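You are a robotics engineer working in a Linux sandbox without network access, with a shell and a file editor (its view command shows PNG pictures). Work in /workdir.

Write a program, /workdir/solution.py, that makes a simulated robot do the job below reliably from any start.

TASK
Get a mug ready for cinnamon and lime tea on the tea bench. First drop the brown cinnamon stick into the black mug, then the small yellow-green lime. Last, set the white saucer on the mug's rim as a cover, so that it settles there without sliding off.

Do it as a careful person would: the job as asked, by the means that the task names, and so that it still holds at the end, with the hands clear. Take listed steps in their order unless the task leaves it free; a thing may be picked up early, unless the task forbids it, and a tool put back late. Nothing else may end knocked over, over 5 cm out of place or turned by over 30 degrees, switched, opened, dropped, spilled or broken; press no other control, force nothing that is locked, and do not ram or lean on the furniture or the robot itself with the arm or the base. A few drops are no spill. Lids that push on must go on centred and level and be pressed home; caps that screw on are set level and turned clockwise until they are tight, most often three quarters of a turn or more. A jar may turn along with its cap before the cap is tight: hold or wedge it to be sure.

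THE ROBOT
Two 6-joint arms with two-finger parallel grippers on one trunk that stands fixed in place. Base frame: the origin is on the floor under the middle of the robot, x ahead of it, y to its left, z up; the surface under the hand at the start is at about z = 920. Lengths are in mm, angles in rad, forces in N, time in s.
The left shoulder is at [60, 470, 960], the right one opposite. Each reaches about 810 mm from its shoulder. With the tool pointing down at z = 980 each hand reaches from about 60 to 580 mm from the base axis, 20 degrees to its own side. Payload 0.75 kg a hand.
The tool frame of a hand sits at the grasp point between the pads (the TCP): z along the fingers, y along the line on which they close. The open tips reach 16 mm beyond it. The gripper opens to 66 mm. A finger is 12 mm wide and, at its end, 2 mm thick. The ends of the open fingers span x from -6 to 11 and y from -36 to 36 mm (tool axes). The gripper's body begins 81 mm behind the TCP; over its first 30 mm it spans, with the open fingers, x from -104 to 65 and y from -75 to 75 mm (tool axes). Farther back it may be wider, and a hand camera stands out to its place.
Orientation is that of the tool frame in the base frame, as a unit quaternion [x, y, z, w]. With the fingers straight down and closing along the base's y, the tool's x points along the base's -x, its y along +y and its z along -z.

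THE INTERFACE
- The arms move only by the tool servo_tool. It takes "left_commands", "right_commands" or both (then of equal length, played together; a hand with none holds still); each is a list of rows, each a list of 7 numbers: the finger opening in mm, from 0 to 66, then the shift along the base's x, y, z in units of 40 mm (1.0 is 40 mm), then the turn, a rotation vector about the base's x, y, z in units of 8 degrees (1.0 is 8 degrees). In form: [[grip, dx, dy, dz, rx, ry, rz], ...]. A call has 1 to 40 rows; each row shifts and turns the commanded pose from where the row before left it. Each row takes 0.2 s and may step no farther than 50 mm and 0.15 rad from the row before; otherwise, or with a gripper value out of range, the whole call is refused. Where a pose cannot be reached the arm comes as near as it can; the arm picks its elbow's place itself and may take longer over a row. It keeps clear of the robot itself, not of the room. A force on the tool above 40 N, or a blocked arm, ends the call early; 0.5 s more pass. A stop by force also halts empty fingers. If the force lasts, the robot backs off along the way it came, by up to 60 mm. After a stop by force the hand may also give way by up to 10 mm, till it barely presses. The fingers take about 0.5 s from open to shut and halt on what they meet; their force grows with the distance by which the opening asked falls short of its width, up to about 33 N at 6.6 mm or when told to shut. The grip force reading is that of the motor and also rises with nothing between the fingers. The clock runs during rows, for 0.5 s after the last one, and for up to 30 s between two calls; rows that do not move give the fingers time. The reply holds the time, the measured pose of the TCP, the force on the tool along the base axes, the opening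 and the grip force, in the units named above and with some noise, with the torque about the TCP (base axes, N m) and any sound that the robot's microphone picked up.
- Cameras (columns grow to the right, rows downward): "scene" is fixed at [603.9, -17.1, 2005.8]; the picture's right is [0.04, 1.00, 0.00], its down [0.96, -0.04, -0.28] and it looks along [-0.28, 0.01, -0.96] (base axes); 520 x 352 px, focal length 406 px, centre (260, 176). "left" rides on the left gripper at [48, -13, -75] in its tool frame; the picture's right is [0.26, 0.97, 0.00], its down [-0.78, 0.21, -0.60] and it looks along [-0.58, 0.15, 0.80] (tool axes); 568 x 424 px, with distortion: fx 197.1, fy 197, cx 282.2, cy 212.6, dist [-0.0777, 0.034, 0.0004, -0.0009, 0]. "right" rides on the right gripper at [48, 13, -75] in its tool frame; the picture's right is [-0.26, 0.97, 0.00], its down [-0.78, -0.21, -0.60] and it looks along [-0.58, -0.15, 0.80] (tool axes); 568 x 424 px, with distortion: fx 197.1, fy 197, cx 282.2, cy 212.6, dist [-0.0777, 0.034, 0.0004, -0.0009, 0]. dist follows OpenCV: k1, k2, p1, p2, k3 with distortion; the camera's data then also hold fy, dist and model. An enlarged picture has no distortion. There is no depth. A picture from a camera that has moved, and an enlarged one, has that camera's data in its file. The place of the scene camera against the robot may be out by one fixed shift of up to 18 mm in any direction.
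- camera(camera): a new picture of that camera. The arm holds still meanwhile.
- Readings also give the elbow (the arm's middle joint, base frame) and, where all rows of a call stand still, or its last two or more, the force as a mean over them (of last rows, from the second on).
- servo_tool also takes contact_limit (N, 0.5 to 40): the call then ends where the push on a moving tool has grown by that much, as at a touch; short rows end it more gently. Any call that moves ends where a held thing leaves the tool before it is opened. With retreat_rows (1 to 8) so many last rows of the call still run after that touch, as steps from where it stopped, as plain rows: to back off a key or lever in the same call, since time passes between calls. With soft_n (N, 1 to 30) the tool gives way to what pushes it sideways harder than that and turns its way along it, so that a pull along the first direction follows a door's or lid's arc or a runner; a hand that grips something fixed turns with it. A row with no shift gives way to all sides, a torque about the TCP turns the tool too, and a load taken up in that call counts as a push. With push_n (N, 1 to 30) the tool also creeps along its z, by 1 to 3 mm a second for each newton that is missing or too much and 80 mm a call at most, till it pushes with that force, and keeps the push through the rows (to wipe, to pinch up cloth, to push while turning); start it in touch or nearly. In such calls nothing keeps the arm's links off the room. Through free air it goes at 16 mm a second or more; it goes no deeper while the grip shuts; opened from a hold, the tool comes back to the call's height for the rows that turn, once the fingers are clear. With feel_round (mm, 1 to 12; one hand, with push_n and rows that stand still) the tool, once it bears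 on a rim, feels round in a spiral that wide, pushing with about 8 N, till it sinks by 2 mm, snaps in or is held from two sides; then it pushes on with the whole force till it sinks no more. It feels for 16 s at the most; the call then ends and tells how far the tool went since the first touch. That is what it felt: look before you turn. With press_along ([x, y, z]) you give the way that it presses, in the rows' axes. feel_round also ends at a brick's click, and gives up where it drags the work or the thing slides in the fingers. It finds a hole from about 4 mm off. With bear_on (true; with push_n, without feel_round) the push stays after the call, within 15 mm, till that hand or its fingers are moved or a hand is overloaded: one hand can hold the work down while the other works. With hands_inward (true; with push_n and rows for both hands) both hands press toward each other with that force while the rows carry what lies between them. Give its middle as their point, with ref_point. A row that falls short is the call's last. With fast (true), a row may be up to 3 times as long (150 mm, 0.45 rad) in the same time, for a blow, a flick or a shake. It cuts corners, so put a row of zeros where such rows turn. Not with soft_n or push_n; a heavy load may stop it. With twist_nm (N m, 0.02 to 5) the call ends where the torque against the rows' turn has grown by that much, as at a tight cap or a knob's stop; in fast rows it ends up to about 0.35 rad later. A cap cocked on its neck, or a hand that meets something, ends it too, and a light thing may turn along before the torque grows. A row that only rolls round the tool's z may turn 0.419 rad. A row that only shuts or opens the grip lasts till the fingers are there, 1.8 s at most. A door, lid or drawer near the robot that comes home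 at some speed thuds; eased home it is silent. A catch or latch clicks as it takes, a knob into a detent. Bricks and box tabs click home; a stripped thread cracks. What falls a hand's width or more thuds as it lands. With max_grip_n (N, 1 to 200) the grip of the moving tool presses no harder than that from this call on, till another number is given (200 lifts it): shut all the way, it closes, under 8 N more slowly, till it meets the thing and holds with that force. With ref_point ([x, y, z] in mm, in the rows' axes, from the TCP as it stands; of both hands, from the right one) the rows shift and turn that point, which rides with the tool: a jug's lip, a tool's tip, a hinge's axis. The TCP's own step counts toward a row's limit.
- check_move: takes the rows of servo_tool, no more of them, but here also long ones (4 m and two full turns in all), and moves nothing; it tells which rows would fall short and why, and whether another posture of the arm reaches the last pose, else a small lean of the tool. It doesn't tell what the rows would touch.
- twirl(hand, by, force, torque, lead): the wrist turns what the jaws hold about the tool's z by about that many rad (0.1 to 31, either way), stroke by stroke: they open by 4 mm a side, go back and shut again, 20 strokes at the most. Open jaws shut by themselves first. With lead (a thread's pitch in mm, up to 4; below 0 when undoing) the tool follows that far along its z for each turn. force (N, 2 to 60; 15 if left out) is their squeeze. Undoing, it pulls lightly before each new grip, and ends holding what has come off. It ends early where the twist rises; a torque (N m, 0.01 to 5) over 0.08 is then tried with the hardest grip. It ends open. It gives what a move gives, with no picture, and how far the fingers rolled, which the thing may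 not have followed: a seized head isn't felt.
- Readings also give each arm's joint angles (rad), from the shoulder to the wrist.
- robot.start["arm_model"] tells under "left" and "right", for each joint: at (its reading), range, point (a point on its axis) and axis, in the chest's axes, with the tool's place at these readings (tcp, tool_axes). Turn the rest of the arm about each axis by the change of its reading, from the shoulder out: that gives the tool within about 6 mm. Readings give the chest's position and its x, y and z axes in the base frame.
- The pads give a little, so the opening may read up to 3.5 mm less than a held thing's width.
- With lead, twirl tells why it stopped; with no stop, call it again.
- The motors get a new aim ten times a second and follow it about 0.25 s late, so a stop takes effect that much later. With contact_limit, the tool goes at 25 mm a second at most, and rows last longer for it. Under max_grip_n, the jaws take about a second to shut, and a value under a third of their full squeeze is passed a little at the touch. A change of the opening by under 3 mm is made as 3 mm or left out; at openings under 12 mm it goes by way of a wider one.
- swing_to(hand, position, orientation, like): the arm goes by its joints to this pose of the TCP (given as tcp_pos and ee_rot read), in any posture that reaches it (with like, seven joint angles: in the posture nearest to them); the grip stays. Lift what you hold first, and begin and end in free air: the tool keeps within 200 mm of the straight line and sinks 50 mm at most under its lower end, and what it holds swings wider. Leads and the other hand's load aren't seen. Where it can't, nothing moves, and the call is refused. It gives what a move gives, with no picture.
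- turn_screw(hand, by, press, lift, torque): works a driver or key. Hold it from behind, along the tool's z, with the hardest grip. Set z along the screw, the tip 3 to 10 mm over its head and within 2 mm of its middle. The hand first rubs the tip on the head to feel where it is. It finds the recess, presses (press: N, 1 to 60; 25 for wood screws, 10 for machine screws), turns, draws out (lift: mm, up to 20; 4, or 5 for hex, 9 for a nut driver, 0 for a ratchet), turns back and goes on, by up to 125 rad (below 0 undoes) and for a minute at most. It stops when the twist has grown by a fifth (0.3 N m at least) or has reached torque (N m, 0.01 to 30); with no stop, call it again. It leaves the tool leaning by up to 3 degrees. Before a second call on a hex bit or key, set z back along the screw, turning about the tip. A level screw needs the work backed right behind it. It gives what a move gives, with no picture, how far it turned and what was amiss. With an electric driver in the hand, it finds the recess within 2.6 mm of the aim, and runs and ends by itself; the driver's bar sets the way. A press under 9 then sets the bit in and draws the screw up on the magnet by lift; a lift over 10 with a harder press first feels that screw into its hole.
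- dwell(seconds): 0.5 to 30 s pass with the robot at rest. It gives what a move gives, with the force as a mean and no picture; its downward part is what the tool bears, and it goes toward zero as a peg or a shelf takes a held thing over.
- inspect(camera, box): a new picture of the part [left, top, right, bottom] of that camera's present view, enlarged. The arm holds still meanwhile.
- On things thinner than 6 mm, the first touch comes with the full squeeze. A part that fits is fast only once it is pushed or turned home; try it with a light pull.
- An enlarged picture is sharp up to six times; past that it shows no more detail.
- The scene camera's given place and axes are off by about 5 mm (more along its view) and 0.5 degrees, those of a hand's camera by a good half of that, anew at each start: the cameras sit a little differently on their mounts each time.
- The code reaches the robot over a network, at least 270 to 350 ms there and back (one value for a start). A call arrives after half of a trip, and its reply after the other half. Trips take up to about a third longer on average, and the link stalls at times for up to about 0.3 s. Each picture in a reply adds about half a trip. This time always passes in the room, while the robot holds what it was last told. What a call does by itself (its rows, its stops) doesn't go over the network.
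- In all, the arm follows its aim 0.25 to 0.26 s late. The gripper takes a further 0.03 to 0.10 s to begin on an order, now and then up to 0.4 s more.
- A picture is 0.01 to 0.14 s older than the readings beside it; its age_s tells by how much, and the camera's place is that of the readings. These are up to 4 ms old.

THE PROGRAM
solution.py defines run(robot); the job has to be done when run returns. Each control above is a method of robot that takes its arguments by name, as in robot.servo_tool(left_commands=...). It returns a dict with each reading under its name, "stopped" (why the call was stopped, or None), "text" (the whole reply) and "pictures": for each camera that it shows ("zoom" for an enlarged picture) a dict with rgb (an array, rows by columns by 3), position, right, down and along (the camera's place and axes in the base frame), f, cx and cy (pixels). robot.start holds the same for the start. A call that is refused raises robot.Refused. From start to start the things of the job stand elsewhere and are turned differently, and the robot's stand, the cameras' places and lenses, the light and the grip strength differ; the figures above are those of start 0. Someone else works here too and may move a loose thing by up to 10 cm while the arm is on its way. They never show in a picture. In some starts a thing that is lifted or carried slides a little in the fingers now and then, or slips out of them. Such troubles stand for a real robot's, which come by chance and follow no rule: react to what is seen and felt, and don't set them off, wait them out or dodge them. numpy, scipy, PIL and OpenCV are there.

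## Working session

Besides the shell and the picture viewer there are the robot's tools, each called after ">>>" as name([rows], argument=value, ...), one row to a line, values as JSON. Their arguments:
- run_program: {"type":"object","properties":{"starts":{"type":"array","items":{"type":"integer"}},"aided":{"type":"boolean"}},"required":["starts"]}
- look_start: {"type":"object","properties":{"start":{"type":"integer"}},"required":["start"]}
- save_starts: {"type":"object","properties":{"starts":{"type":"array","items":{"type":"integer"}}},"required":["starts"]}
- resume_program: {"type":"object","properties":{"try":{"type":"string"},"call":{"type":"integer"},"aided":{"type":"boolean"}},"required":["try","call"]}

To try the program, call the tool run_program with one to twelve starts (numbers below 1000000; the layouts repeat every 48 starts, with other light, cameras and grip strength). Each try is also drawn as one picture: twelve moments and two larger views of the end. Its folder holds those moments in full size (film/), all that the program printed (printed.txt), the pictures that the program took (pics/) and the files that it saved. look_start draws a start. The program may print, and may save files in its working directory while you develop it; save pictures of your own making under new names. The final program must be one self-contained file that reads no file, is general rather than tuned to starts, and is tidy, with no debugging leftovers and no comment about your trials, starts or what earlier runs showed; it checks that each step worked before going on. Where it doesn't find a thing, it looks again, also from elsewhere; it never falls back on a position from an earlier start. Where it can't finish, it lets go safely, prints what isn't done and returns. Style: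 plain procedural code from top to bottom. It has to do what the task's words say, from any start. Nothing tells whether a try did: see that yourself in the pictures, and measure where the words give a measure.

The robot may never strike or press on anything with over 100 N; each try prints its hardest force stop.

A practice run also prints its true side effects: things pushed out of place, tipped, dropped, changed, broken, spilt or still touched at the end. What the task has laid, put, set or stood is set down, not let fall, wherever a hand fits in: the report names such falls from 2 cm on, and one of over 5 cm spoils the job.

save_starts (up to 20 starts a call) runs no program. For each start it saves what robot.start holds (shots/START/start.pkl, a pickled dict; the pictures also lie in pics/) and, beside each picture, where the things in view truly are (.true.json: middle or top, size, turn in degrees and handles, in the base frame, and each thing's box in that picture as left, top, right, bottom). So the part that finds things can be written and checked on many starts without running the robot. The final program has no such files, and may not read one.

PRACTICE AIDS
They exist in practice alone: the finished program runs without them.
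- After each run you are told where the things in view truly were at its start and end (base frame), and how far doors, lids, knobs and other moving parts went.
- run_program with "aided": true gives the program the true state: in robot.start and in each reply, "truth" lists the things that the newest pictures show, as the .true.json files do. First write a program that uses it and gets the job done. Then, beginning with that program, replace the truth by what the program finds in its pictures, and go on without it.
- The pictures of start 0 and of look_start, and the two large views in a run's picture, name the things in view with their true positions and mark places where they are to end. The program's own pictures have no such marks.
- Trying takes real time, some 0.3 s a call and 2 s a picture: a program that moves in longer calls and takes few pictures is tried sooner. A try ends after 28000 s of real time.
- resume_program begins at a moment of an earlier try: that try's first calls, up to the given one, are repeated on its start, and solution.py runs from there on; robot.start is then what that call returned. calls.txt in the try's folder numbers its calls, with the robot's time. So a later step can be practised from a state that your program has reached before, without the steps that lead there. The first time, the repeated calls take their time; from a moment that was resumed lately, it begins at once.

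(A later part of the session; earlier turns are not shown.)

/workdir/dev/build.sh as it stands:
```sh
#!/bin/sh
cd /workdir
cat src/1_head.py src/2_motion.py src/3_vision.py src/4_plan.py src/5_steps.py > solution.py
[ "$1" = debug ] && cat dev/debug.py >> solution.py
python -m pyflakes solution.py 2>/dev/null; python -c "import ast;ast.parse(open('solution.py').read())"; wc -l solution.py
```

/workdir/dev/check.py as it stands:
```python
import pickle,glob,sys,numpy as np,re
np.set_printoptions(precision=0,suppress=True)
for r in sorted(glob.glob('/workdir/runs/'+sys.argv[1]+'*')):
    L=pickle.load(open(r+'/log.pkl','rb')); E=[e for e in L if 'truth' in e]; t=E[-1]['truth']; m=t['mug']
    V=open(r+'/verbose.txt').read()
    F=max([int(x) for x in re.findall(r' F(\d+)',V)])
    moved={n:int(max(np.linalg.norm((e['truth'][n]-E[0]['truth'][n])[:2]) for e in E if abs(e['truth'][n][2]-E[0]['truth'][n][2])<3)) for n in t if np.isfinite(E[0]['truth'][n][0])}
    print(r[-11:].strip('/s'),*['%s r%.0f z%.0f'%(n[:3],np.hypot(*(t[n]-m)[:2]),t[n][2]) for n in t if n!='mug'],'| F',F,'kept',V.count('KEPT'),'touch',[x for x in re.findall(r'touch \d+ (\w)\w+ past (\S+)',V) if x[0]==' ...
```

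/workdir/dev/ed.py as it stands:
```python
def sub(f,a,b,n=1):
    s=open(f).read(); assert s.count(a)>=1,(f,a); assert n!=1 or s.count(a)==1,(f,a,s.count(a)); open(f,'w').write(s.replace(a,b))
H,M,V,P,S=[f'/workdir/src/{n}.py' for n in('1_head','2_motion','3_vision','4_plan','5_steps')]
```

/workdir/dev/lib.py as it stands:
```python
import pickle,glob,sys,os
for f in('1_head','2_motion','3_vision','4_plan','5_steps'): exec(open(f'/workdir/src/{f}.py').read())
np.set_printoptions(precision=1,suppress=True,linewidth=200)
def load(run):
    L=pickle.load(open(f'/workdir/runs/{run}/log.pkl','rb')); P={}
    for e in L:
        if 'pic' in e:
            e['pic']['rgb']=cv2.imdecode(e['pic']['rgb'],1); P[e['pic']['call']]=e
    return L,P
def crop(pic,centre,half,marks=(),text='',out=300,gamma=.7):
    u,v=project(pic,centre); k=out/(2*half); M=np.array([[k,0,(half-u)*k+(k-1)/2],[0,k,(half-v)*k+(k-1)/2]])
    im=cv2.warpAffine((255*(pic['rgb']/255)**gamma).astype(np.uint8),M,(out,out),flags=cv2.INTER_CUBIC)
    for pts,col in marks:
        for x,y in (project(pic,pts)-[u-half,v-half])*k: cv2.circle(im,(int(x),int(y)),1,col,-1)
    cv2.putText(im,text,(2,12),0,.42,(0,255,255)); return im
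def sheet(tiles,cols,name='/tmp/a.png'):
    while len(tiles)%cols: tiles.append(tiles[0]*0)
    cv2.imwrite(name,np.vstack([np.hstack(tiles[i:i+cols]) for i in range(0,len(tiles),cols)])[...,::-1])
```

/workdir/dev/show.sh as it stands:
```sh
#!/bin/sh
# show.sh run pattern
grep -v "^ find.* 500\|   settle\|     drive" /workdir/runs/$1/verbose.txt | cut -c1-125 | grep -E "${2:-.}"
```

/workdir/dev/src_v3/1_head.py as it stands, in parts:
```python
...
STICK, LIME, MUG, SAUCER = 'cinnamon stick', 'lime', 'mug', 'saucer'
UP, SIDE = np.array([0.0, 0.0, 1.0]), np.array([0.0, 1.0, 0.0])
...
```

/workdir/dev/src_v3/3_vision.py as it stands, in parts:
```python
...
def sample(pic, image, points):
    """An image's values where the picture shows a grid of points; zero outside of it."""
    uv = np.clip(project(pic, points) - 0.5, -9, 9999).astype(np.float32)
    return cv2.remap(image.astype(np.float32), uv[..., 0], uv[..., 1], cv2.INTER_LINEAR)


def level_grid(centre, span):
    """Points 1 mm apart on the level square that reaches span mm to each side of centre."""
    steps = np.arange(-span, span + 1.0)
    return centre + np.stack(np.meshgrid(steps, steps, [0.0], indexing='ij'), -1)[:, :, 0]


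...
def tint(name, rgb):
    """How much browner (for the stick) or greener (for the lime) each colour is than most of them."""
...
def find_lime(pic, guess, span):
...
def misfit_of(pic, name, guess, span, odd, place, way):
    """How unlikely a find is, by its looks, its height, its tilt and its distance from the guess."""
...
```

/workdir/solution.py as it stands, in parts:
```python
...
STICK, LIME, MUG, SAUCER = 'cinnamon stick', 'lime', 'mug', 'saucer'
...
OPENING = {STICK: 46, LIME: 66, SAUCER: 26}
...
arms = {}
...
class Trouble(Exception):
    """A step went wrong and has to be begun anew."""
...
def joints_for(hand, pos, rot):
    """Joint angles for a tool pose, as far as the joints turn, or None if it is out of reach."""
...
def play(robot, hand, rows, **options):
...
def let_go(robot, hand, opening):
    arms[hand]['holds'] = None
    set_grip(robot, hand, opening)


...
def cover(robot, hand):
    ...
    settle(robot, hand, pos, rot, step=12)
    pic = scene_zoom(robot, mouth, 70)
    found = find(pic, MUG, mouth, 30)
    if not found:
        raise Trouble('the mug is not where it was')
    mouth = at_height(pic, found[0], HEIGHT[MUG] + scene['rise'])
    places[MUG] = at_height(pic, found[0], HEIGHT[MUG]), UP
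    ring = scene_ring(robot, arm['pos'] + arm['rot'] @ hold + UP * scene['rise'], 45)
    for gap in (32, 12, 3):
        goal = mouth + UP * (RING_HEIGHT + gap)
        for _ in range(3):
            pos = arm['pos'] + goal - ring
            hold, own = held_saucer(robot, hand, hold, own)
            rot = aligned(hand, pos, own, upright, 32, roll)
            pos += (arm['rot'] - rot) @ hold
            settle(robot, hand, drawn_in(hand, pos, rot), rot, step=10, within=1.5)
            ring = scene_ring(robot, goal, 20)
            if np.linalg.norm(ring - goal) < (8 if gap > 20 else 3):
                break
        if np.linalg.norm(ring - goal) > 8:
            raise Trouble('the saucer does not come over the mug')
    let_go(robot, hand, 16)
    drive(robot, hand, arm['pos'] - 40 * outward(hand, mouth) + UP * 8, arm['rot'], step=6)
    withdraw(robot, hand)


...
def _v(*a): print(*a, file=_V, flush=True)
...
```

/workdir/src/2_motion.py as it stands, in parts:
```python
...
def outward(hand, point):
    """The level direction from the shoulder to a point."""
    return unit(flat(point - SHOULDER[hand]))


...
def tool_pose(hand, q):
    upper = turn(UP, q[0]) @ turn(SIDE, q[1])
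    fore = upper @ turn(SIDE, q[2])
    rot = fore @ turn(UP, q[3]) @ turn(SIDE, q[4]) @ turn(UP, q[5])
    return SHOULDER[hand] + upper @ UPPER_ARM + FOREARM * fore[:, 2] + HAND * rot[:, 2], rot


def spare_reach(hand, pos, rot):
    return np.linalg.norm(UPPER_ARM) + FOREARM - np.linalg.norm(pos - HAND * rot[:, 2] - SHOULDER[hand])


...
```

```bash
cd /workdir; cat > dev/rel.py <<'E'
exec(open('/workdir/dev/lib.py').read())
for r in sorted(sum((glob.glob('/workdir/runs/'+a+'*') for a in sys.argv[1:]),[])):
    L=pickle.load(open(r+'/log.pkl','rb')); E=[e for e in L if e['kind']=='zoom']; a,b=E[-2],E[-1]
    D=[e for e in L if e['kind']=='drive' and a['pic']['call']-3<=e['call']]
    if not D: continue
    h=D[0]['hand']; o=outward(h,a['truth'][MUG]); R=np.array([o,np.cross(UP,o),UP])
    F=[e for e in L if e['kind']=='find'][-1]['found']
    d=[e for e in D if e['call']>a['pic']['call']][0]
    mv=R@(tool_pose(h,d['q'])[0]-tool_pose(h,d['q0'])[0])
    H=[e for e in L if e['kind']=='pic'][-1]
    print(r[-9:],h[0],'before',R@(a['truth'][SAUCER]-a['truth'][MUG]),'after',R@(b['truth'][SAUCER]-b['truth'][MUG]),'tilt',(R@F[1]*57)[:2] if F else None,'moved',mv,'~%.0f'%spare_reach(h,*tool_pose(h,d['q0'])),'w',H['arm']['width'], {k:v for k,v in b['raw'][SAUCER].items() if k in('tilt','size')})
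E
python dev/rel.py 016 017
```

```text
6_start14 l before [ 0.3  1.2 20. ] after [-1.8  0.4 12. ] tilt [ 2.  -0.8] moved [-39.6  -0.7   9.9] ~110 w 2.0 {'size': [112.0, 97.0, 16.0], 'tilt': 2}
6_start15 l before [-0.7 -0.1 21. ] after [-2.8  0.6 12. ] tilt [2.9 0.1] moved [-39.8  -0.5  11.6] ~87 w 2.2 {'size': [112.0, 97.0, 16.0], 'tilt': 2}
6_start16 r before [-1.3  0.2 15. ] after [-1.3  0.2 12. ] tilt [0.5 0.6] moved [-39.4  -0.5  11.7] ~165 w 2.0 {'size': [112.0, 97.0, 16.0], 'tilt': 1}
6_start17 l before [ 1.2  0.7 18. ] after [-2.4  0.8 11. ] tilt [1.1 0. ] moved [-39.6  -0.6  13.4] ~111 w 1.9 {'size': [112.0, 97.0, 16.0], 'tilt': 2}
6_start19 l before [ 0.4  0.2 19. ] after [ 0.4  0.2 12. ] tilt [0.1 0.4] moved [-40.2  -0.1  10.2] ~100 w 2.1 {'size': [112.0, 97.0, 16.0], 'tilt': 0}
6_start20 l before [ 1.6 -1.6 16. ] after [ 1.  -0.9 12. ] tilt [-0.8  1. ] moved [-39.5   1.1  11. ] ~97 w 2.2 {'size': [112.0, 97.0, 16.0], 'tilt': 1}
6_start22 l before [-1.5 -2.3 19. ] after [-6.5 -2.6 12. ] tilt [5.8 1.8] moved [-40.8  -0.5  12.9] ~94 w 2.0 {'size': [112.0, 97.0, 16.0], 'tilt': 6}
6_start23 l before [ 0.4 -1.  16. ] after [ 0.4 -1.  12. ] tilt [1.3 0.4] moved [-40.2   1.1  11.5] ~143 w 3.2 {'size': [112.0, 97.0, 16.0], 'tilt': 0}
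6_start24 l before [ 0.8  0.6 18. ] after [ 0.2  1.4 12. ] tilt [ 0.1 -0.1] moved [-40.3   1.   11.9] ~106 w 2.0 {'size': [112.0, 97.0, 16.0], 'tilt': 1}
6_start25 l before [-1.3 -1.7 18. ] after [-1.8 -0.9 12. ] tilt [0.9 0.6] moved [-39.5   0.8  12.7] ~113 w 2.0 {'size': [112.0, 97.0, 16.0], 'tilt': 0}
16_start7 l before [ 0.2 -0.2 17. ] after [ 0.2 -0.2 12. ] tilt [-0.5 -0.2] moved [-40.   -0.    9.7] ~172 w 2.0 {'size': [112.0, 97.0, 16.0], 'tilt': 0}
16_start9 l before [-1.1 -0.9 17. ] after [-1.8 -0.2 12. ] tilt [1.2 0.2] moved [-39.1  -0.7  13.7] ~70 w 2.0 {'size': [112.0, 97.0, 16.0], 'tilt': 1}
_start105 l before [ 0.5 -2.6 16. ] after [-8.7 -1.5 13. ] tilt [7.4 1.7] moved [-40.7   1.   15.5] ~57 w 2.1 {'size': [112.0, 97.0, 16.0], 'tilt': 8}
_start113 l before [ 2.  -2.3 19. ] after [-2.1 -1.4 11. ] tilt [1.9 1.5] moved [-38.6   2.3  12.7] ~115 w 2.1 {'size': [112.0, 97.0, 16.0], 'tilt': 2}
7_start26 l before [ 1.2  0.8 16. ] after [ 1.2  2.2 12. ] tilt [-0.5 -1.3] moved [-40.4  -0.4  10.9] ~114 w 2.0 {'size': [112.0, 97.0, 16.0], 'tilt': 1}
7_start27 l before [ 0.9  2.1 15. ] after [-0.4  3.6 12. ] tilt [-0.4 -1.1] moved [-39.7   3.3  11.6] ~189 w 2.9 {'size': [112.0, 97.0, 16.0], 'tilt': 2}
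7_start28 l before [-1.  -0.2 15. ] after [-1.  -0.2 12. ] tilt [0.8 0.4] moved [-40.1  -0.9  13.1] ~91 w 3.6 {'size': [112.0, 97.0, 16.0], 'tilt': 1}
7_start29 l before [-1.2  2.1 18. ] after [-1.2  2.1 12. ] tilt [ 1.8 -0.6] moved [-39.8  -0.4  10.8] ~106 w 2.2 {'size': [112.0, 97.0, 16.0], 'tilt': 1}
7_start30 l before [-2.   0.8 18. ] after [-3.6 -0.4 12. ] tilt [ 2.6 -0.3] moved [-39.3   0.4  14.8] ~70 w 2.0 {'size': [112.0, 97.0, 16.0], 'tilt': 3}
7_start31 l before [ 0.  0. 16.] after [-0.8 -0.6 12. ] tilt [0.6 1. ] moved [-39.2   1.8  11.6] ~178 w 2.0 {'size': [112.0, 97.0, 16.0], 'tilt': 1}
7_start57 l before [-0.2 -1.9 19. ] after [-3.  -1.7 12. ] tilt [2.4 1.2] moved [-39.5  -1.9  13.6] ~59 w 2.0 {'size': [112.0, 97.0, 16.0], 'tilt': 3}
7_start59 l before [ 1.6 -2.  18. ] after [ 1.6 -2.  12. ] tilt [-0.2  1.7] moved [-40.1   2.1   8.4] ~95 w 2.1 {'size': [112.0, 97.0, 16.0], 'tilt': 2}
7_start65 l before [ 0.4  0.2 17. ] after [ 0.4  0.2 12. ] tilt [-0.2  0.6] moved [-39.6   0.1  10.1] ~114 w 1.9 {'size': [112.0, 97.0, 16.0], 'tilt': 1}
7_start72 l before [-2.   1.1 19. ] after [-2.8  0.5 11. ] tilt [ 2.7 -0.2] moved [-39.7  -0.3  12.3] ~105 w 2.2 {'size': [112.0, 97.0, 16.0], 'tilt': 2}
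```

```bash
cd /workdir; cat > /tmp/e4.py <<'E'
exec(open('/workdir/dev/ed.py').read())
sub(S,"for gap in (32, 12, 3):","for gap in (32, 12, 2):")
sub(S,'''    let_go(robot, hand, 16)
    drive(robot, hand, arm['pos'] - 40 * outward(hand, mouth) + UP * 8, arm['rot'], step=6)
''','''    let_go(robot, hand, OPENING[SAUCER])
    drive(robot, hand, arm['pos'] - 40 * outward(hand, mouth) + UP * 3, arm['rot'], step=6)
''')
E
python /tmp/e4.py
cat > dev/fault.py <<'E'

# ---- fault injection (dev only): lose the held thing once
_drive2 = drive; _FS = {}
def drive(robot, hand, pos, rot, step=25, learn=True):
    if not _FS:
        rng = np.random.default_rng(int(robot.start['pictures']['scene']['rgb'].sum()))
        _FS.update({STICK: rng.integers(1, 6), LIME: rng.integers(1, 6), SAUCER: rng.integers(1, 5) * (rng.random() < 0.6)})
    n = arms[hand]['holds']
    if n and _FS[n] == 1:
        _FS[n] = 0; a = arms[hand]; f = np.random.default_rng(robot.n).uniform(0.1, 0.9)
        q = a['q'] + f * (joints_for(hand, pos, rot) - a['q']); _drive2(robot, hand, *tool_pose(hand, q), step, learn)
        print('FAULT', n, a['pos'].round(), end='; '); _v('FAULT', robot.n, n, a['pos'])
        play(robot, hand, [[min(66, a['width'] + 22), 0, 0, 0, 0, 0, 0]] * 4 + [[0] * 7] * 4)
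        raise Trouble('lost')
    if n and _FS[n]: _FS[n] -= 1
    _drive2(robot, hand, pos, rot, step, learn)
E
sh dev/build.sh debug; cat dev/fault.py >> solution.py
```

```text
995 solution.py
```

>>> run_program(starts=[96,97,98,99,100,101,102,107,108,118], aided=true)

```text
start 96: the program ran to its end; ended at 398 s after 221 calls; force stops 0; side effects: none; picture: runs/018_start96/film.png
truly, at the start (base frame, mm): cinnamon stick middle [376.0, -209.0, 926.0], turned -48.0 degrees; mug middle [549.0, -5.0, 969.0], turned -146.0 degrees; lime middle [338.0, 63.0, 939.0], turned -57.0 degrees; saucer middle [522.0, 200.0, 928.0], turned -30.0 degrees; tea glass middle [560.0, -380.0, 966.0], turned 150.0 degrees; gas knob middle [587.0, 610.0, 962.0], turned to 0.0 degrees (shut 0.0, open 160.0); coffee pot middle [643.0, 388.0, 972.0], turned -65.0 degrees; serving tray middle [645.0, -600.0, 930.0], turned 0.0 degrees; water glass middle [560.0, -780.0, 978.0], turned 0.0 degrees
truly, at the end (base frame, mm): mug middle [549.0, -5.0, 969.0], turned -146.0 degrees; saucer middle [564.0, 5.0, 1024.0], turned -44.0 degrees; tea glass middle [560.0, -380.0, 966.0], turned 150.0 degrees; gas knob middle [587.0, 610.0, 962.0], turned to 0.0 degrees (shut 0.0, open 160.0); coffee pot middle [643.0, 388.0, 972.0], turned -65.0 degrees
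truly, parts that move: gas knob turns from 0 (shut) to 160 (open) degrees: 0 at the start, 0 to 0 on the way, 0 at the end; tea plunger slides from 0 (shut) to 12 (open) mm: -0 at the start, -0 to -0 on the way, -0 at the end; coffee plate dial turns from 0 (shut) to 160 (open) degrees: 0 at the start, 0 to 0 on the way, 0 at the end; coffee plunger slides from 0 (shut) to 12 (open) mm: -0 at the start, -0 to -0 on the way, -0 at the end; sugar plunger slides from 0 (shut) to 12 (open) mm: -0 at the start, -0 to -0 on the way, -0 at the end
FAULT cinnamon stick [ 448.  -22. 1095.]; lost
FAULT lime [ 448.   32. 1091.]; lost
Done: the cinnamon stick and the lime are in the mug, and the saucer covers it.
calls 221 real 532s

start 97: the program ran to its end; ended at 509 s after 289 calls; force stops 0; side effects: none; picture: runs/018_start97/film.png
truly, at the start (base frame, mm): cinnamon stick middle [425.0, -177.0, 926.0], turned 13.0 degrees; mug middle [648.0, 19.0, 969.0], turned -61.0 degrees; lime middle [427.0, -35.0, 939.0], turned -112.0 degrees; saucer middle [535.0, 190.0, 928.0], turned -56.0 degrees; tea glass middle [560.0, -380.0, 966.0], turned 150.0 degrees; gas knob middle [587.0, 610.0, 962.0], turned to 0.0 degrees (shut 0.0, open 160.0); coffee pot middle [643.0, 388.0, 972.0], turned -65.0 degrees; serving tray middle [645.0, -600.0, 930.0], turned 0.0 degrees
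truly, at the end (base frame, mm): mug middle [648.0, 19.0, 969.0], turned -61.0 degrees; saucer middle [641.0, 36.0, 1023.0], turned -61.0 degrees; tea glass middle [560.0, -380.0, 966.0], turned 150.0 degrees; coffee pot middle [643.0, 388.0, 972.0], turned -65.0 degrees
truly, parts that move: gas knob turns from 0 (shut) to 160 (open) degrees: 0 at the start, 0 to 0 on the way, 0 at the end; sugar plunger slides from 0 (shut) to 12 (open) mm: -0 at the start, -0 to -0 on the way, -0 at the end; tea plunger slides from 0 (shut) to 12 (open) mm: -0 at the start, -0 to -0 on the way, -0 at the end; coffee plunger slides from 0 (shut) to 12 (open) mm: -0 at the start, -0 to -0 on the way, -0 at the end; coffee plate dial turns from 0 (shut) to 160 (open) degrees: 0 at the start, 0 to 0 on the way, 0 at the end
FAULT cinnamon stick [ 418. -171. 1085.]; lost
relay; FAULT lime [ 418.  -28. 1034.]; lost
the saucer is not where it was
Done: the cinnamon stick and the lime are in the mug, and the saucer covers it.
calls 289 real 668s

start 98: the program ran to its end; ended at 441 s after 249 calls; force stops 0; side effects: none; picture: runs/018_start98/film.png
truly, at the start (base frame, mm): cinnamon stick middle [380.0, -214.0, 926.0], turned -154.0 degrees; mug middle [508.0, 55.0, 969.0], turned -169.0 degrees; lime middle [359.0, 93.0, 939.0], turned -11.0 degrees; saucer middle [544.0, 233.0, 928.0], turned -142.0 degrees; tea glass middle [560.0, -330.0, 966.0], turned 150.0 degrees; water glass middle [560.0, -730.0, 978.0], turned 0.0 degrees; serving tray middle [645.0, -550.0, 930.0], turned 0.0 degrees
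truly, at the end (base frame, mm): mug middle [508.0, 55.0, 969.0], turned -169.0 degrees; saucer middle [525.0, 57.0, 1024.0], turned -153.0 degrees; tea glass middle [560.0, -330.0, 966.0], turned 150.0 degrees; water glass middle [560.0, -730.0, 978.0], turned 0.0 degrees; coffee pot middle [643.0, 438.0, 972.0], turned -65.0 degrees; serving tray middle [645.0, -550.0, 930.0], turned 0.0 degrees
truly, parts that move: tea plunger slides from 0 (shut) to 12 (open) mm: -0 at the start, -0 to -0 on the way, -0 at the end; sugar plunger slides from 0 (shut) to 12 (open) mm: -0 at the start, -0 to -0 on the way, -0 at the end; coffee plunger slides from 0 (shut) to 12 (open) mm: -0 at the start, -0 to -0 on the way, -0 at the end; gas knob turns from 0 (shut) to 160 (open) degrees: 0 at the start, 0 to 0 on the way, 0 at the end; coffee plate dial turns from 0 (shut) to 160 (open) degrees: 0 at the start, 0 to 0 on the way, 0 at the end
FAULT cinnamon stick [ 399. -145. 1117.]; lost
FAULT lime [ 371.   76. 1067.]; lost
FAULT saucer [ 521.  248. 1040.]; lost
Done: the cinnamon stick and the lime are in the mug, and the saucer covers it.
calls 249 real 579s

start 99: the program ran to its end; ended at 348 s after 201 calls; force stops 0; side effects: none; picture: runs/018_start99/film.png
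truly, at the start (base frame, mm): cinnamon stick middle [347.0, -160.0, 926.0], turned -128.0 degrees; mug middle [569.0, -13.0, 969.0], turned -95.0 degrees; lime middle [411.0, -10.0, 939.0], turned -71.0 degrees; saucer middle [570.0, 123.0, 928.0], turned 180.0 degrees; tea glass middle [610.0, -380.0, 966.0], turned 150.0 degrees; gas knob middle [637.0, 610.0, 962.0], turned to 0.0 degrees (shut 0.0, open 160.0)
truly, at the end (base frame, mm): cinnamon stick middle [597.0, -2.0, 966.0], turned -78.0 degrees; mug middle [568.0, -13.0, 969.0], turned -94.0 degrees; saucer middle [570.0, 6.0, 1024.0], turned 168.0 degrees; tea glass middle [610.0, -380.0, 966.0], turned 150.0 degrees; gas knob middle [637.0, 610.0, 962.0], turned to 0.0 degrees (shut 0.0, open 160.0)
truly, parts that move: gas knob turns from 0 (shut) to 160 (open) degrees: 0 at the start, 0 to 0 on the way, 0 at the end; tokens drawer slides from 0 (shut) to 336 (open) mm: 0 at the start, 0 to 0 on the way, 0 at the end; spoons drawer slides from 0 (shut) to 336 (open) mm: 0 at the start, 0 to 0 on the way, 0 at the end; coffee plate dial turns from 0 (shut) to 160 (open) degrees: 0 at the start, 0 to 0 on the way, 0 at the end; coffee plunger slides from 0 (shut) to 12 (open) mm: -0 at the start, -0 to -0 on the way, -0 at the end; sugar plunger slides from 0 (shut) to 12 (open) mm: -0 at the start, -0 to -0 on the way, -0 at the end
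FAULT cinnamon stick [ 343. -154.  954.]; lost
FAULT lime [416.  -4. 960.]; lost
Done: the cinnamon stick and the lime are in the mug, and the saucer covers it.
calls 201 real 445s

start 100: the program ran to its end; ended at 487 s after 280 calls; force stops 0; side effects: none; picture: runs/018_start100/film.png
truly, at the start (base frame, mm): cinnamon stick middle [295.0, -111.0, 926.0], turned -160.0 degrees; mug middle [520.0, 11.0, 969.0], turned -90.0 degrees; lime middle [380.0, 52.0, 939.0], turned -54.0 degrees; saucer middle [611.0, 159.0, 928.0], turned -45.0 degrees; tea glass middle [560.0, -330.0, 966.0], turned 150.0 degrees; gas knob middle [587.0, 660.0, 962.0], turned to 0.0 degrees (shut 0.0, open 160.0); water glass middle [560.0, -730.0, 978.0], turned 0.0 degrees; coffee pot middle [643.0, 438.0, 972.0], turned -65.0 degrees; serving tray middle [645.0, -550.0, 930.0], turned 0.0 degrees
truly, at the end (base frame, mm): mug middle [527.0, 2.0, 969.0], turned -93.0 degrees; saucer middle [528.0, 21.0, 1024.0], turned -82.0 degrees; tea glass middle [560.0, -330.0, 966.0], turned 150.0 degrees; gas knob middle [587.0, 660.0, 962.0], turned to 0.0 degrees (shut 0.0, open 160.0); water glass middle [560.0, -730.0, 978.0], turned 0.0 degrees; coffee pot middle [643.0, 438.0, 972.0], turned -65.0 degrees; serving tray middle [645.0, -550.0, 930.0], turned 0.0 degrees
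truly, parts that move: gas knob turns from 0 (shut) to 160 (open) degrees: 0 at the start, 0 to 0 on the way, 0 at the end; tokens drawer slides from 0 (shut) to 336 (open) mm: 0 at the start, 0 to 0 on the way, 0 at the end; spoons drawer slides from 0 (shut) to 336 (open) mm: 0 at the start, 0 to 0 on the way, 0 at the end; coffee plunger slides from 0 (shut) to 12 (open) mm: -0 at the start, -0 to -0 on the way, -0 at the end; sugar plunger slides from 0 (shut) to 12 (open) mm: -0 at the start, -0 to -0 on the way, -0 at the end; coffee plate dial turns from 0 (shut) to 160 (open) degrees: 0 at the start, 0 to 0 on the way, 0 at the end; tea plunger slides from 0 (shut) to 12 (open) mm: -0 at the start, -0 to -0 on the way, -0 at the end
FAULT cinnamon stick [ 317.  -78. 1111.]; lost
FAULT lime [ 391.   40. 1115.]; lost
FAULT saucer [ 450.  141. 1081.]; lost
Done: the cinnamon stick and the lime are in the mug, and the saucer covers it.
calls 280 real 645s

start 101: the program ran to its end; ended at 385 s after 222 calls; force stops 0; side effects: none; picture: runs/018_start101/film.png
truly, at the start (base frame, mm): cinnamon stick middle [551.0, -136.0, 926.0], turned -144.0 degrees; mug middle [695.0, 94.0, 969.0], turned -63.0 degrees; lime middle [527.0, 169.0, 939.0], turned 68.0 degrees; saucer middle [636.0, 274.0, 928.0], turned -112.0 degrees
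truly, at the end (base frame, mm): cinnamon stick middle [687.0, 124.0, 960.0], turned 177.0 degrees; mug middle [695.0, 94.0, 969.0], turned -63.0 degrees; saucer middle [685.0, 107.0, 1024.0], turned -122.0 degrees
truly, parts that move: tokens drawer slides from 0 (shut) to 336 (open) mm: 0 at the start, 0 to 0 on the way, 0 at the end; tea plunger slides from 0 (shut) to 12 (open) mm: -0 at the start, -0 to -0 on the way, -0 at the end; spoons drawer slides from 0 (shut) to 336 (open) mm: 0 at the start, 0 to 0 on the way, 0 at the end; sugar plunger slides from 0 (shut) to 12 (open) mm: -0 at the start, -0 to -0 on the way, -0 at the end; coffee plunger slides from 0 (shut) to 12 (open) mm: -0 at the start, -0 to -0 on the way, -0 at the end; coffee plate dial turns from 0 (shut) to 160 (open) degrees: 0 at the start, 0 to 0 on the way, 0 at the end; gas knob turns from 0 (shut) to 160 (open) degrees: 0 at the start, 0 to 0 on the way, 0 at the end
FAULT cinnamon stick [440.  -5. 977.]; lost
FAULT lime [ 575.  106. 1083.]; lost
Done: the cinnamon stick and the lime are in the mug, and the saucer covers it.
calls 222 real 511s

start 102: the program ran to its end; ended at 446 s after 255 calls; force stops 0; side effects: none; picture: runs/018_start102/film.png
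truly, at the start (base frame, mm): cinnamon stick middle [370.0, -192.0, 926.0], turned 3.0 degrees; mug middle [534.0, -16.0, 969.0], turned -16.0 degrees; lime middle [317.0, 129.0, 939.0], turned -167.0 degrees; saucer middle [598.0, 113.0, 928.0], turned -98.0 degrees; tea glass middle [560.0, -380.0, 966.0], turned 150.0 degrees; gas knob middle [587.0, 610.0, 962.0], turned to 0.0 degrees (shut 0.0, open 160.0); coffee pot middle [643.0, 388.0, 972.0], turned -65.0 degrees; serving tray middle [645.0, -600.0, 930.0], turned 0.0 degrees; tokens drawer middle [428.0, -330.0, 764.0], slid to 0.0 (shut 0.0, open 336.0); water glass middle [560.0, -780.0, 978.0], turned 0.0 degrees
truly, at the end (base frame, mm): cinnamon stick middle [522.0, -32.0, 964.0], turned -166.0 degrees; mug middle [534.0, -16.0, 969.0], turned -16.0 degrees; saucer middle [515.0, -10.0, 1024.0], turned -72.0 degrees; tea glass middle [560.0, -380.0, 966.0], turned 150.0 degrees; coffee pot middle [643.0, 388.0, 972.0], turned -65.0 degrees
truly, parts that move: gas knob turns from 0 (shut) to 160 (open) degrees: 0 at the start, 0 to 0 on the way, 0 at the end; tokens drawer slides from 0 (shut) to 336 (open) mm: 0 at the start, 0 to 0 on the way, 0 at the end; spoons drawer slides from 0 (shut) to 336 (open) mm: 0 at the start, 0 to 0 on the way, 0 at the end; sugar plunger slides from 0 (shut) to 12 (open) mm: -0 at the start, -0 to -0 on the way, -0 at the end; coffee plate dial turns from 0 (shut) to 160 (open) degrees: 0 at the start, 0 to 0 on the way, 0 at the end; tea plunger slides from 0 (shut) to 12 (open) mm: -0 at the start, -0 to -0 on the way, -0 at the end; coffee plunger slides from 0 (shut) to 12 (open) mm: -0 at the start, -0 to -0 on the way, -0 at the end
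FAULT cinnamon stick [ 387.  -41. 1110.]; lost
FAULT lime [ 406.   18. 1095.]; lost
FAULT saucer [ 406.  123. 1080.]; lost
Done: the cinnamon stick and the lime are in the mug, and the saucer covers it.
calls 255 real 601s

start 107: the program ran to its end; ended at 450 s after 260 calls; force stops 0; side effects: none; picture: runs/018_start107/film.png
truly, at the start (base frame, mm): cinnamon stick middle [512.0, -149.0, 926.0], turned 138.0 degrees; mug middle [615.0, 70.0, 969.0], turned 152.0 degrees; lime middle [426.0, 153.0, 939.0], turned 130.0 degrees; saucer middle [586.0, 246.0, 928.0], turned 120.0 degrees; tea glass middle [610.0, -330.0, 966.0], turned 150.0 degrees; water glass middle [610.0, -730.0, 978.0], turned 0.0 degrees
truly, at the end (base frame, mm): mug middle [615.0, 70.0, 969.0], turned 152.0 degrees; saucer middle [631.0, 62.0, 1024.0], turned 110.0 degrees; tea glass middle [610.0, -330.0, 966.0], turned 150.0 degrees
truly, parts that move: gas knob turns from 0 (shut) to 160 (open) degrees: 0 at the start, 0 to 0 on the way, 0 at the end; tokens drawer slides from 0 (shut) to 336 (open) mm: 0 at the start, 0 to 0 on the way, 0 at the end; spoons drawer slides from 0 (shut) to 336 (open) mm: 0 at the start, 0 to 0 on the way, 0 at the end; sugar plunger slides from 0 (shut) to 12 (open) mm: -0 at the start, -0 to -0 on the way, -0 at the end; tea plunger slides from 0 (shut) to 12 (open) mm: -0 at the start, -0 to -0 on the way, -0 at the end; coffee plate dial turns from 0 (shut) to 160 (open) degrees: 0 at the start, 0 to 0 on the way, 0 at the end; coffee plunger slides from 0 (shut) to 12 (open) mm: -0 at the start, -0 to -0 on the way, -0 at the end
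FAULT cinnamon stick [ 516. -144.  959.]; lost
relay; FAULT lime [ 438.  145. 1099.]; lost
Done: the cinnamon stick and the lime are in the mug, and the saucer covers it.
calls 260 real 579s

start 108: the program ran to its end; ended at 532 s after 298 calls; force stops 0; side effects: none; picture: runs/018_start108/film.png
truly, at the start (base frame, mm): cinnamon stick middle [450.0, -280.0, 926.0], turned 20.0 degrees; mug middle [638.0, -24.0, 969.0], turned 31.0 degrees; lime middle [388.0, -96.0, 939.0], turned -41.0 degrees; saucer middle [582.0, 141.0, 928.0], turned 140.0 degrees; tea glass middle [610.0, -430.0, 966.0], turned 150.0 degrees; gas knob middle [637.0, 560.0, 962.0], turned to 0.0 degrees (shut 0.0, open 160.0); tokens drawer middle [478.0, -380.0, 764.0], slid to 0.0 (shut 0.0, open 336.0); spark button middle [645.0, 680.0, 964.0], slid to -0.0 (shut 0.0, open 4.0)
truly, at the end (base frame, mm): mug middle [637.0, -24.0, 969.0], turned 31.0 degrees; saucer middle [619.0, -34.0, 1023.0], turned 105.0 degrees; tea glass middle [610.0, -430.0, 966.0], turned 150.0 degrees; gas knob middle [637.0, 560.0, 962.0], turned to 0.0 degrees (shut 0.0, open 160.0)
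truly, parts that move: gas knob turns from 0 (shut) to 160 (open) degrees: 0 at the start, 0 to 0 on the way, 0 at the end; tokens drawer slides from 0 (shut) to 336 (open) mm: 0 at the start, 0 to 0 on the way, 0 at the end; spark button slides from 0 (shut) to 4 (open) mm: -0 at the start, -0 to -0 on the way, -0 at the end; spoons drawer slides from 0 (shut) to 336 (open) mm: 0 at the start, 0 to 0 on the way, 0 at the end; tea plunger slides from 0 (shut) to 12 (open) mm: -0 at the start, -0 to -0 on the way, -0 at the end; coffee plunger slides from 0 (shut) to 12 (open) mm: -0 at the start, -0 to -0 on the way, -0 at the end; sugar plunger slides from 0 (shut) to 12 (open) mm: -0 at the start, -0 to -0 on the way, -0 at the end; coffee plate dial turns from 0 (shut) to 160 (open) degrees: 0 at the start, 0 to 0 on the way, 0 at the end
FAULT cinnamon stick [ 505.  -63. 1105.]; lost
FAULT lime [ 506.  -65. 1111.]; lost
FAULT saucer [ 553.  156. 1112.]; lost
relay; Done: the cinnamon stick and the lime are in the mug, and the saucer covers it.
calls 298 real 712s

start 118: the program ran to its end; ended at 443 s after 243 calls; force stops 0; side effects: none; picture: runs/018_start118/film.png
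truly, at the start (base frame, mm): cinnamon stick middle [499.0, -216.0, 926.0], turned -58.0 degrees; mug middle [621.0, 3.0, 969.0], turned -37.0 degrees; lime middle [426.0, 149.0, 939.0], turned 70.0 degrees; saucer middle [539.0, 153.0, 928.0], turned 175.0 degrees; tea glass middle [560.0, -380.0, 966.0], turned 150.0 degrees; gas knob middle [587.0, 610.0, 962.0], turned to 0.0 degrees (shut 0.0, open 160.0); coffee pot middle [643.0, 388.0, 972.0], turned -65.0 degrees; serving tray middle [645.0, -600.0, 930.0], turned 0.0 degrees; water glass middle [560.0, -780.0, 978.0], turned 0.0 degrees; steel jug middle [693.0, -406.0, 980.0], turned -160.0 degrees
truly, at the end (base frame, mm): cinnamon stick middle [618.0, 18.0, 960.0], turned -69.0 degrees; mug middle [621.0, 3.0, 969.0], turned -37.0 degrees; saucer middle [605.0, 14.0, 1024.0], turned 138.0 degrees; tea glass middle [560.0, -380.0, 966.0], turned 150.0 degrees; gas knob middle [587.0, 610.0, 962.0], turned to 0.0 degrees (shut 0.0, open 160.0); coffee pot middle [643.0, 388.0, 972.0], turned -65.0 degrees
truly, parts that move: gas knob turns from 0 (shut) to 160 (open) degrees: 0 at the start, 0 to 0 on the way, 0 at the end; tea plunger slides from 0 (shut) to 12 (open) mm: -0 at the start, -0 to -0 on the way, -0 at the end; mill crank turns from 0 (shut) to 360 (open) degrees: -0 at the start, -0 to -0 on the way, -0 at the end; coffee plunger slides from 0 (shut) to 12 (open) mm: -0 at the start, -0 to -0 on the way, -0 at the end; coffee plate dial turns from 0 (shut) to 160 (open) degrees: 0 at the start, 0 to 0 on the way, 0 at the end; sugar plunger slides from 0 (shut) to 12 (open) mm: -0 at the start, -0 to -0 on the way, -0 at the end
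FAULT cinnamon stick [ 493. -134. 1095.]; lost
FAULT lime [435. 135. 973.]; lost
FAULT saucer [ 496.  144. 1075.]; lost
Done: the cinnamon stick and the lime are in the mug, and the saucer covers it.
calls 243 real 579s
```

```bash
cd /workdir; python dev/check.py 018; python dev/rel.py 018 | cut -c1-175; sh dev/show.sh 018_start100 | sed -n '/^FAULT.*saucer/,$p'
```

```text
18_start100 cin r14 z960 lim r12 z945 sau r1 z1030 | F 27 kept 0 touch [] widths ['10.1', '10.3', '34.1', '31.5', '4.4', '4.6'] moved [('cin', 47), ('lim', 84), ('mug', 12), ('sau', 184)]
18_start101 cin r14 z960 lim r8 z943 sau r4 z1030 | F 30 kept 0 touch [] widths ['10.2', '10.2', '35.4', '37.8', '3.3'] moved [('cin', 182)]
18_start102 cin r22 z964 lim r8 z946 sau r2 z1030 | F 30 kept 0 touch [] widths ['10.2', '9.8', '36.0', '37.2', '4.0', '3.5'] moved [('cin', 215), ('lim', 89), ('sau', 234)]
18_start107 cin r11 z959 lim r12 z946 sau r0 z1030 | F 32 kept 0 touch [] widths ['10.3', '10.3', '10.6', '35.0', '35.0', '3.4'] moved [('cin', 164)]
18_start108 cin r19 z962 lim r9 z947 sau r3 z1029 | F 28 kept 0 touch [('T', '-11.1')] widths ['10.2', '10.0', '34.6', '36.8', '6.4', '4.0', '4.0'] moved [('cin', 295), ('sau', 138)]
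18_start118 cin r12 z960 lim r12 z945 sau r2 z1030 | F 29 kept 0 touch [] widths ['10.2', '10.2', '34.6', '34.6', '3.3', '5.6'] moved [('cin', 91), ('lim', 12), ('sau', 43)]
018_start96 cin r11 z959 lim r11 z942 sau r0 z1030 | F 29 kept 0 touch [] widths ['10.1', '10.4', '36.8', '35.1', '5.2'] moved [('cin', 252), ('lim', 295)]
018_start97 cin r12 z959 lim r11 z942 sau r2 z1029 | F 34 kept 0 touch [] widths ['10.1', '10.2', '9.9', '37.8', '38.2', '3.7'] moved [('cin', 76), ('lim', 13), ('sau', 55)]
018_start98 cin r15 z961 lim r13 z944 sau r2 z1030 | F 30 kept 0 touch [] widths ['10.2', '10.2', '31.8', '33.0', '5.7', '5.1'] moved [('cin', 78), ('sau', 13)]
018_start99 cin r29 z966 lim r13 z942 sau r1 z1030 | F 30 kept 0 touch [] widths ['10.2', '9.9', '36.4', '37.1', '3.4'] moved [('lim', 19)]
_start100 l before [ 0.8  2.2 17. ] after [-0.7  0.8 12. ] tilt [ 0.3 -0.6] moved [-39.5   0.5   7.7] ~144 w 2.4 {'size': [112.0, 97.0, 16.0], 'tilt': 1}
_start101 l before [-0.1 -3.5 16. ] after [-0.1 -3.5 12. ] tilt [-1.   4.1] moved [-39.5   1.    7.9] ~72 w 2.1 {'size': [112.0, 97.0, 16.0], 'tilt': 4}
_start102 l before [-1.2  0.2 18. ] after [-1.9 -0.5 12. ] tilt [ 1.4 -0.1] moved [-40.2  -0.2   5.4] ~130 w 2.0 {'size': [112.0, 97.0, 16.0], 'tilt': 1}
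_start107 l before [-0.2  0.4 15. ] after [-0.2  0.4 12. ] tilt [ 0.7 -0.7] moved [-39.5  -0.6   8. ] ~95 w 1.9 {'size': [112.0, 97.0, 16.0], 'tilt': 1}
_start108 r before [-1.1  1.2 19. ] after [-2.5  1.  11. ] tilt [ 0.6 -2.4] moved [-39.5  -0.6   6.8] ~87 w 2.2 {'size': [112.0, 97.0, 16.0], 'tilt': 2}
_start118 l before [-1.4 -0.9 16. ] after [-1.4 -0.9 12. ] tilt [0.1 0.3] moved [-38.7   0.7   5.6] ~102 w 3.6 {'size': [112.0, 97.0, 16.0], 'tilt': 0}
8_start96 l before [-0.6  0.7 18. ] after [ 0.1  0.  12. ] tilt [ 1.2 -0.9] moved [-39.9   0.5   5.8] ~111 w 3.2 {'size': [112.0, 97.0, 16.0], 'tilt': 0}
8_start97 l before [-1.   0.8 16. ] after [ 0.6  2.  11. ] tilt [-0.7 -1.7] moved [-39.4   0.    8. ] ~80 w 1.9 {'size': [112.0, 97.0, 16.0], 'tilt': 2}
8_start98 l before [ 0.4 -1.5 17. ] after [ 0.4 -1.5 12. ] tilt [-0.   1.8] moved [-40.7   0.1   5.2] ~185 w 2.7 {'size': [112.0, 97.0, 16.0], 'tilt': 2}
8_start99 l before [-0.9  0.6 16. ] after [-0.2  1.3 12. ] tilt [-0.4 -0.4] moved [-40.7  -0.3   4.9] ~100 w 2.0 {'size': [112.0, 97.0, 16.0], 'tilt': 0}
FAULT 211 saucer [ 450.2  140.5 1080.9]
grip 214 left 26 -> 26.0
grip 218 right 46 -> 45.8
 find 220 saucer 30 None
 find 221 mug 130 [-10.6  -5.8   4.3] way [ -0.2   0.3 100. ]
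 find 230 saucer 20 [-11.9  -8.1   4.6] way [ -0.1   0.1 100. ]
grip 231 left 26 -> 26.0
 find 234 saucer 60 [-1.8 -5.5  2.7] way [-4.4 -2.9 99.9]
  look saucer shift [ 5.2 -0.6  0.8] vs true [-5.  -7.7  0.8]
 find 237 saucer 30 [-3.3 -6.5  1.9] way [-4.6 -2.9 99.9]
  look saucer shift [ 0.1  0.2 -0.3] vs true [-4.9 -7.5  0.5]
 find 241 saucer 30 [-3.6 -6.7  1.7] way [-4.3 -2.8 99.9]
  look saucer shift [0.2 0.1 0.2] vs true [-4.7 -7.4  0.7]
touch 247 True past 2.6 z 943.4
grip 249 left 0 -> 4.6
PICKED 250 left saucer
held 251 [ -6.8 -23.   41.5] [ -4.9 -86.  -50.8] 
 find 254 mug 30 [-9.7 -5.6  2.3] way [ -0.1   0.7 100. ]
 find 255 saucer 45 [-11.6  -6.7   4.8] way [  1.5   0.1 100. ]
held 256 [ -7.2 -23.4  41.3] [ -4.  -86.1 -50.8] 
 find 260 saucer 20 [-12.2  -6.9   3.8] way [  1.8   0.9 100. ]
held 261 [ -7.6 -23.5  41.3] [ -5.1 -86.3 -50.2] 
 find 266 saucer 20 [-13.8  -6.4   6.9] way [  1.3   1.1 100. ]
held 267 [ -7.4 -23.4  41.6] [ -5.4 -86.4 -50.1] 
 find 269 saucer 20 [-12.4  -6.6   5.3] way [  0.9   0.4 100. ]
held 270 [ -7.2 -22.3  42. ] [ -5.2 -86.4 -50. ] 
 find 274 saucer 20 [-12.5  -6.8   5. ] way [  0.7   1.4 100. ]
grip 275 left 26 -> 25.5
 find 280 saucer 30 [-12.   -6.2   3.4] way [ -0.4  -1.1 100. ]
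```

View /workdir/runs/018_start100/film.png

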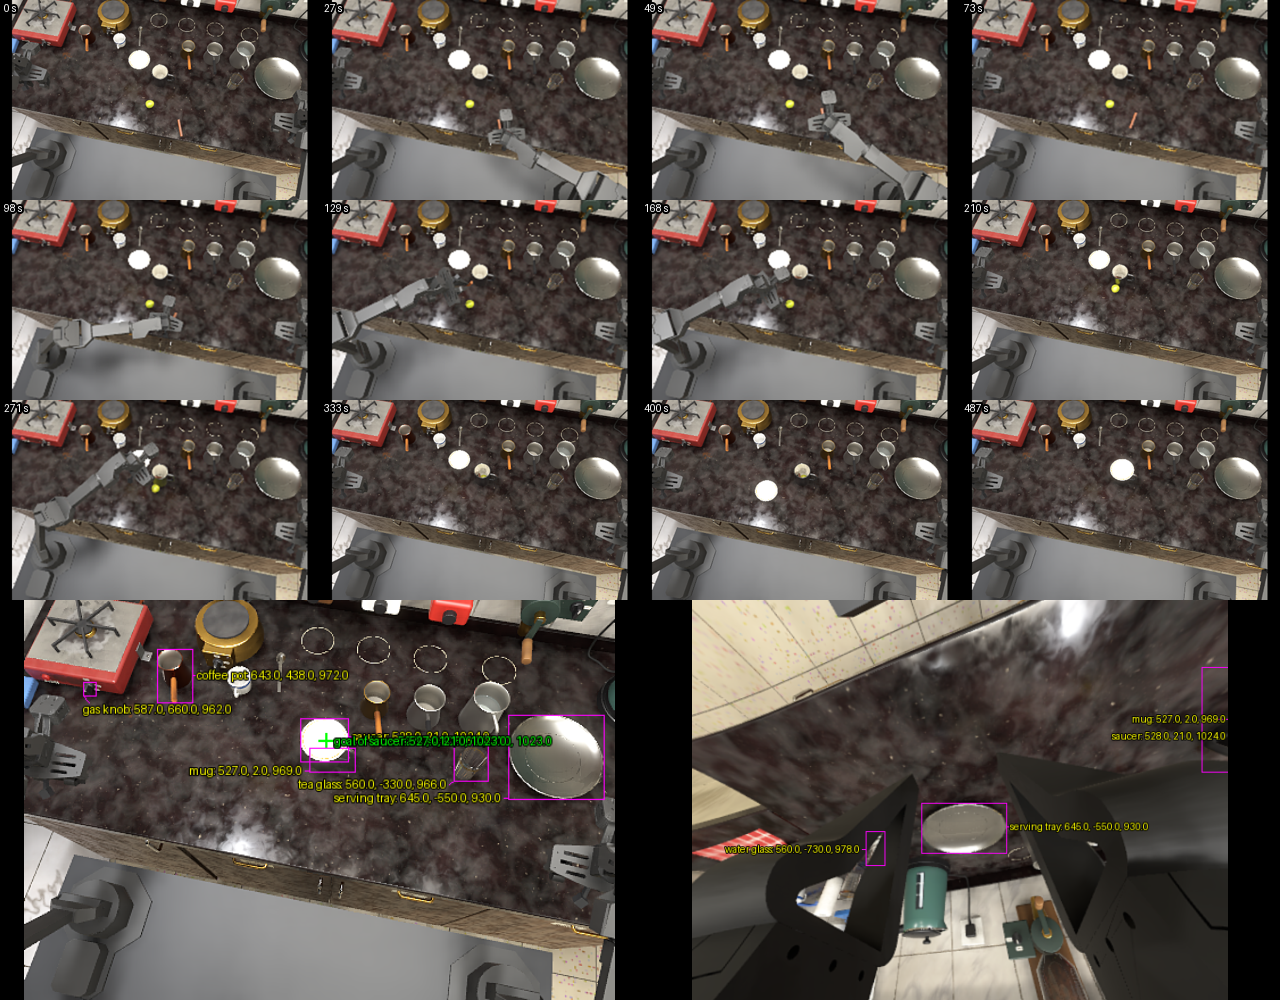

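```bash
cd /workdir; sh dev/show.sh 018_start100 | sed -n '/^FAULT.*lime/,/^inside.*lime True/p'; grep "lime 500" runs/018_start100/verbose.txt; python - <<'E'
exec(open('/workdir/dev/lib.py').read())
L,P=load('018_start100'); last=None
for c,e in P.items():
    t=np.r_[e['truth'][MUG][:2],e['truth'][LIME]]
    if last is None or np.abs(t-last).max()>1: print(c,t)
    last=t
E
```

```text
FAULT 114 lime [ 390.5   40.2 1115.3]
grip 117 left 66 -> 66.0
grip 120 right 46 -> 45.8
 find 122 mug 130 [-11.2  -5.5   4.8] way [  0.2   0.4 100. ]
inside 122 lime False
 find 134 mug 60 [ 0.2 -6.8  7.6] way [-9.9  3.2 99.5]
  look mug shift [ 8.9 -1.7  7.6] vs true [ 0.2 -6.8  7.6]
 find 136 mug 30 [-0.3 -6.2  6.2] way [-10.2   3.8  99.4]
  look mug shift [-0.5  0.6 -1.4] vs true [-0.3 -6.2  6.2]
grip 139 left 66 -> 66.0
inside 140 lime False
 find 145 lime 260 [ 12.9 -11.   -8.5] way [  0.   0. 100.]
grip 147 left 66 -> 66.0
 find 152 lime 60 [ 9.2 -6.5 -3.5] way [  0.   0. 100.]
  look lime shift [ 0.9 -3.3 -3.5] vs true [ 9.2 -6.5 -3.5]
 find 154 lime 30 [ 10.3 -10.   -5.1] way [  0.   0. 100.]
  look lime shift [ 1.1 -3.4 -1.6] vs true [ 10.3 -10.   -5.1]
touch 159 True past -5.5 z 940.3
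grip 161 left 0 -> 31.5
PICKED 162 left lime
 find 167 mug 60 [-0.2 -6.6  8.6] way [-10.9   0.2  99.4]
  look mug shift [ 15.4 -10.6   8.6] vs true [-0.2 -6.6  8.6]
 find 169 mug 30 [ 0.4 -6.4  7.7] way [-11.1  -3.8  99.3]
  look mug shift [ 0.6  0.2 -0.8] vs true [ 0.4 -6.4  7.7]
grip 173 left 52 -> 52.6
grip 175 left 66 -> 66.0
inside 176 lime True
 find 3 lime 500 [-11.5  -6.   10. ] way [  0.   0. 100.]
 find 39 lime 500 [-11.5  -6.   10. ] way [  0.   0. 100.]
 find 89 lime 500 [-11.5  -6.   10. ] way [  0.   0. 100.]
 find 122 lime 500 None
3 [520.  29. 380.  52. 939.]
122 [520.  29. 464.  41. 939.]
167 [ 526.9   20.   398.    56.  1118. ]
169 [ 526.9   20.   432.    27.  1110. ]
176 [526.9  20.  523.    9.  945. ]
```

```bash
cd /workdir; cat > /tmp/v.py <<'E'
exec(open('/workdir/dev/lib.py').read())
L,P=load('018_start100')
e=P[122]; p=e['pic']; g=e['truth'][LIME]
T=[crop(p,g,70,[],'122',400,1)]
for f in find_lime(p,np.array([500,0,939.]),500): print(f, misfit_of(p,LIME,np.array([500,0,939.]),500,*f))
grid=level_grid(g+[-11,-6,0],80); t=tint(LIME,sample(p,p['rgb'],grid))
T.append(cv2.resize(np.repeat(np.clip(t*4,0,255).astype(np.uint8)[...,None],3,2),(400,400)))
for c in (154,): T.append(cv2.resize(P[c]['pic']['rgb'],(400,400)))
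sheet(T,3)
E
python /tmp/v.py
```

```text
(np.float64(1.7024357871262097), array([ 353.7,    7.5, 1214.1]), array([0., 0., 1.])) inf
(np.float64(1.7203363469474287), array([ 361.2,    9.3, 1196.6]), array([0., 0., 1.])) inf
(np.float64(1.7878794266124014), array([ 366.8,   10.7, 1183.4]), array([0., 0., 1.])) inf
```

View /tmp/a.png

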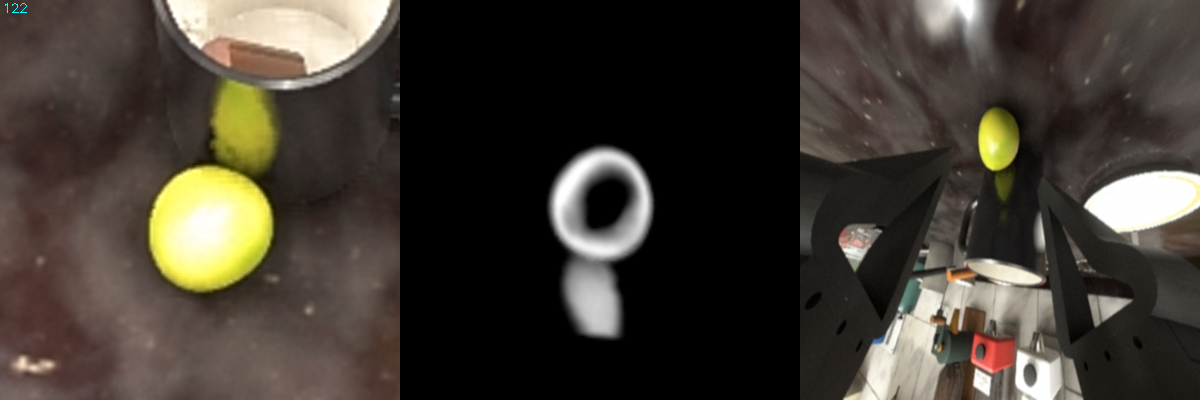

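```bash
cd /workdir; sh dev/build.sh debug; sed -n 104,116p runs/015_start9/calls.txt | cut -c1-120
```

```text
995 solution.py
104 190.2 s camera
105 192.0 s servo_tool
106 192.5 s camera
107 194.1 s dwell
108 195.7 s servo_tool
109 198.6 s servo_tool
110 201.8 s servo_tool
111 204.2 s swing_to
112 205.6 s dwell
113 207.1 s servo_tool
114 208.2 s swing_to
115 208.5 s inspect
116 209.1 s camera
```

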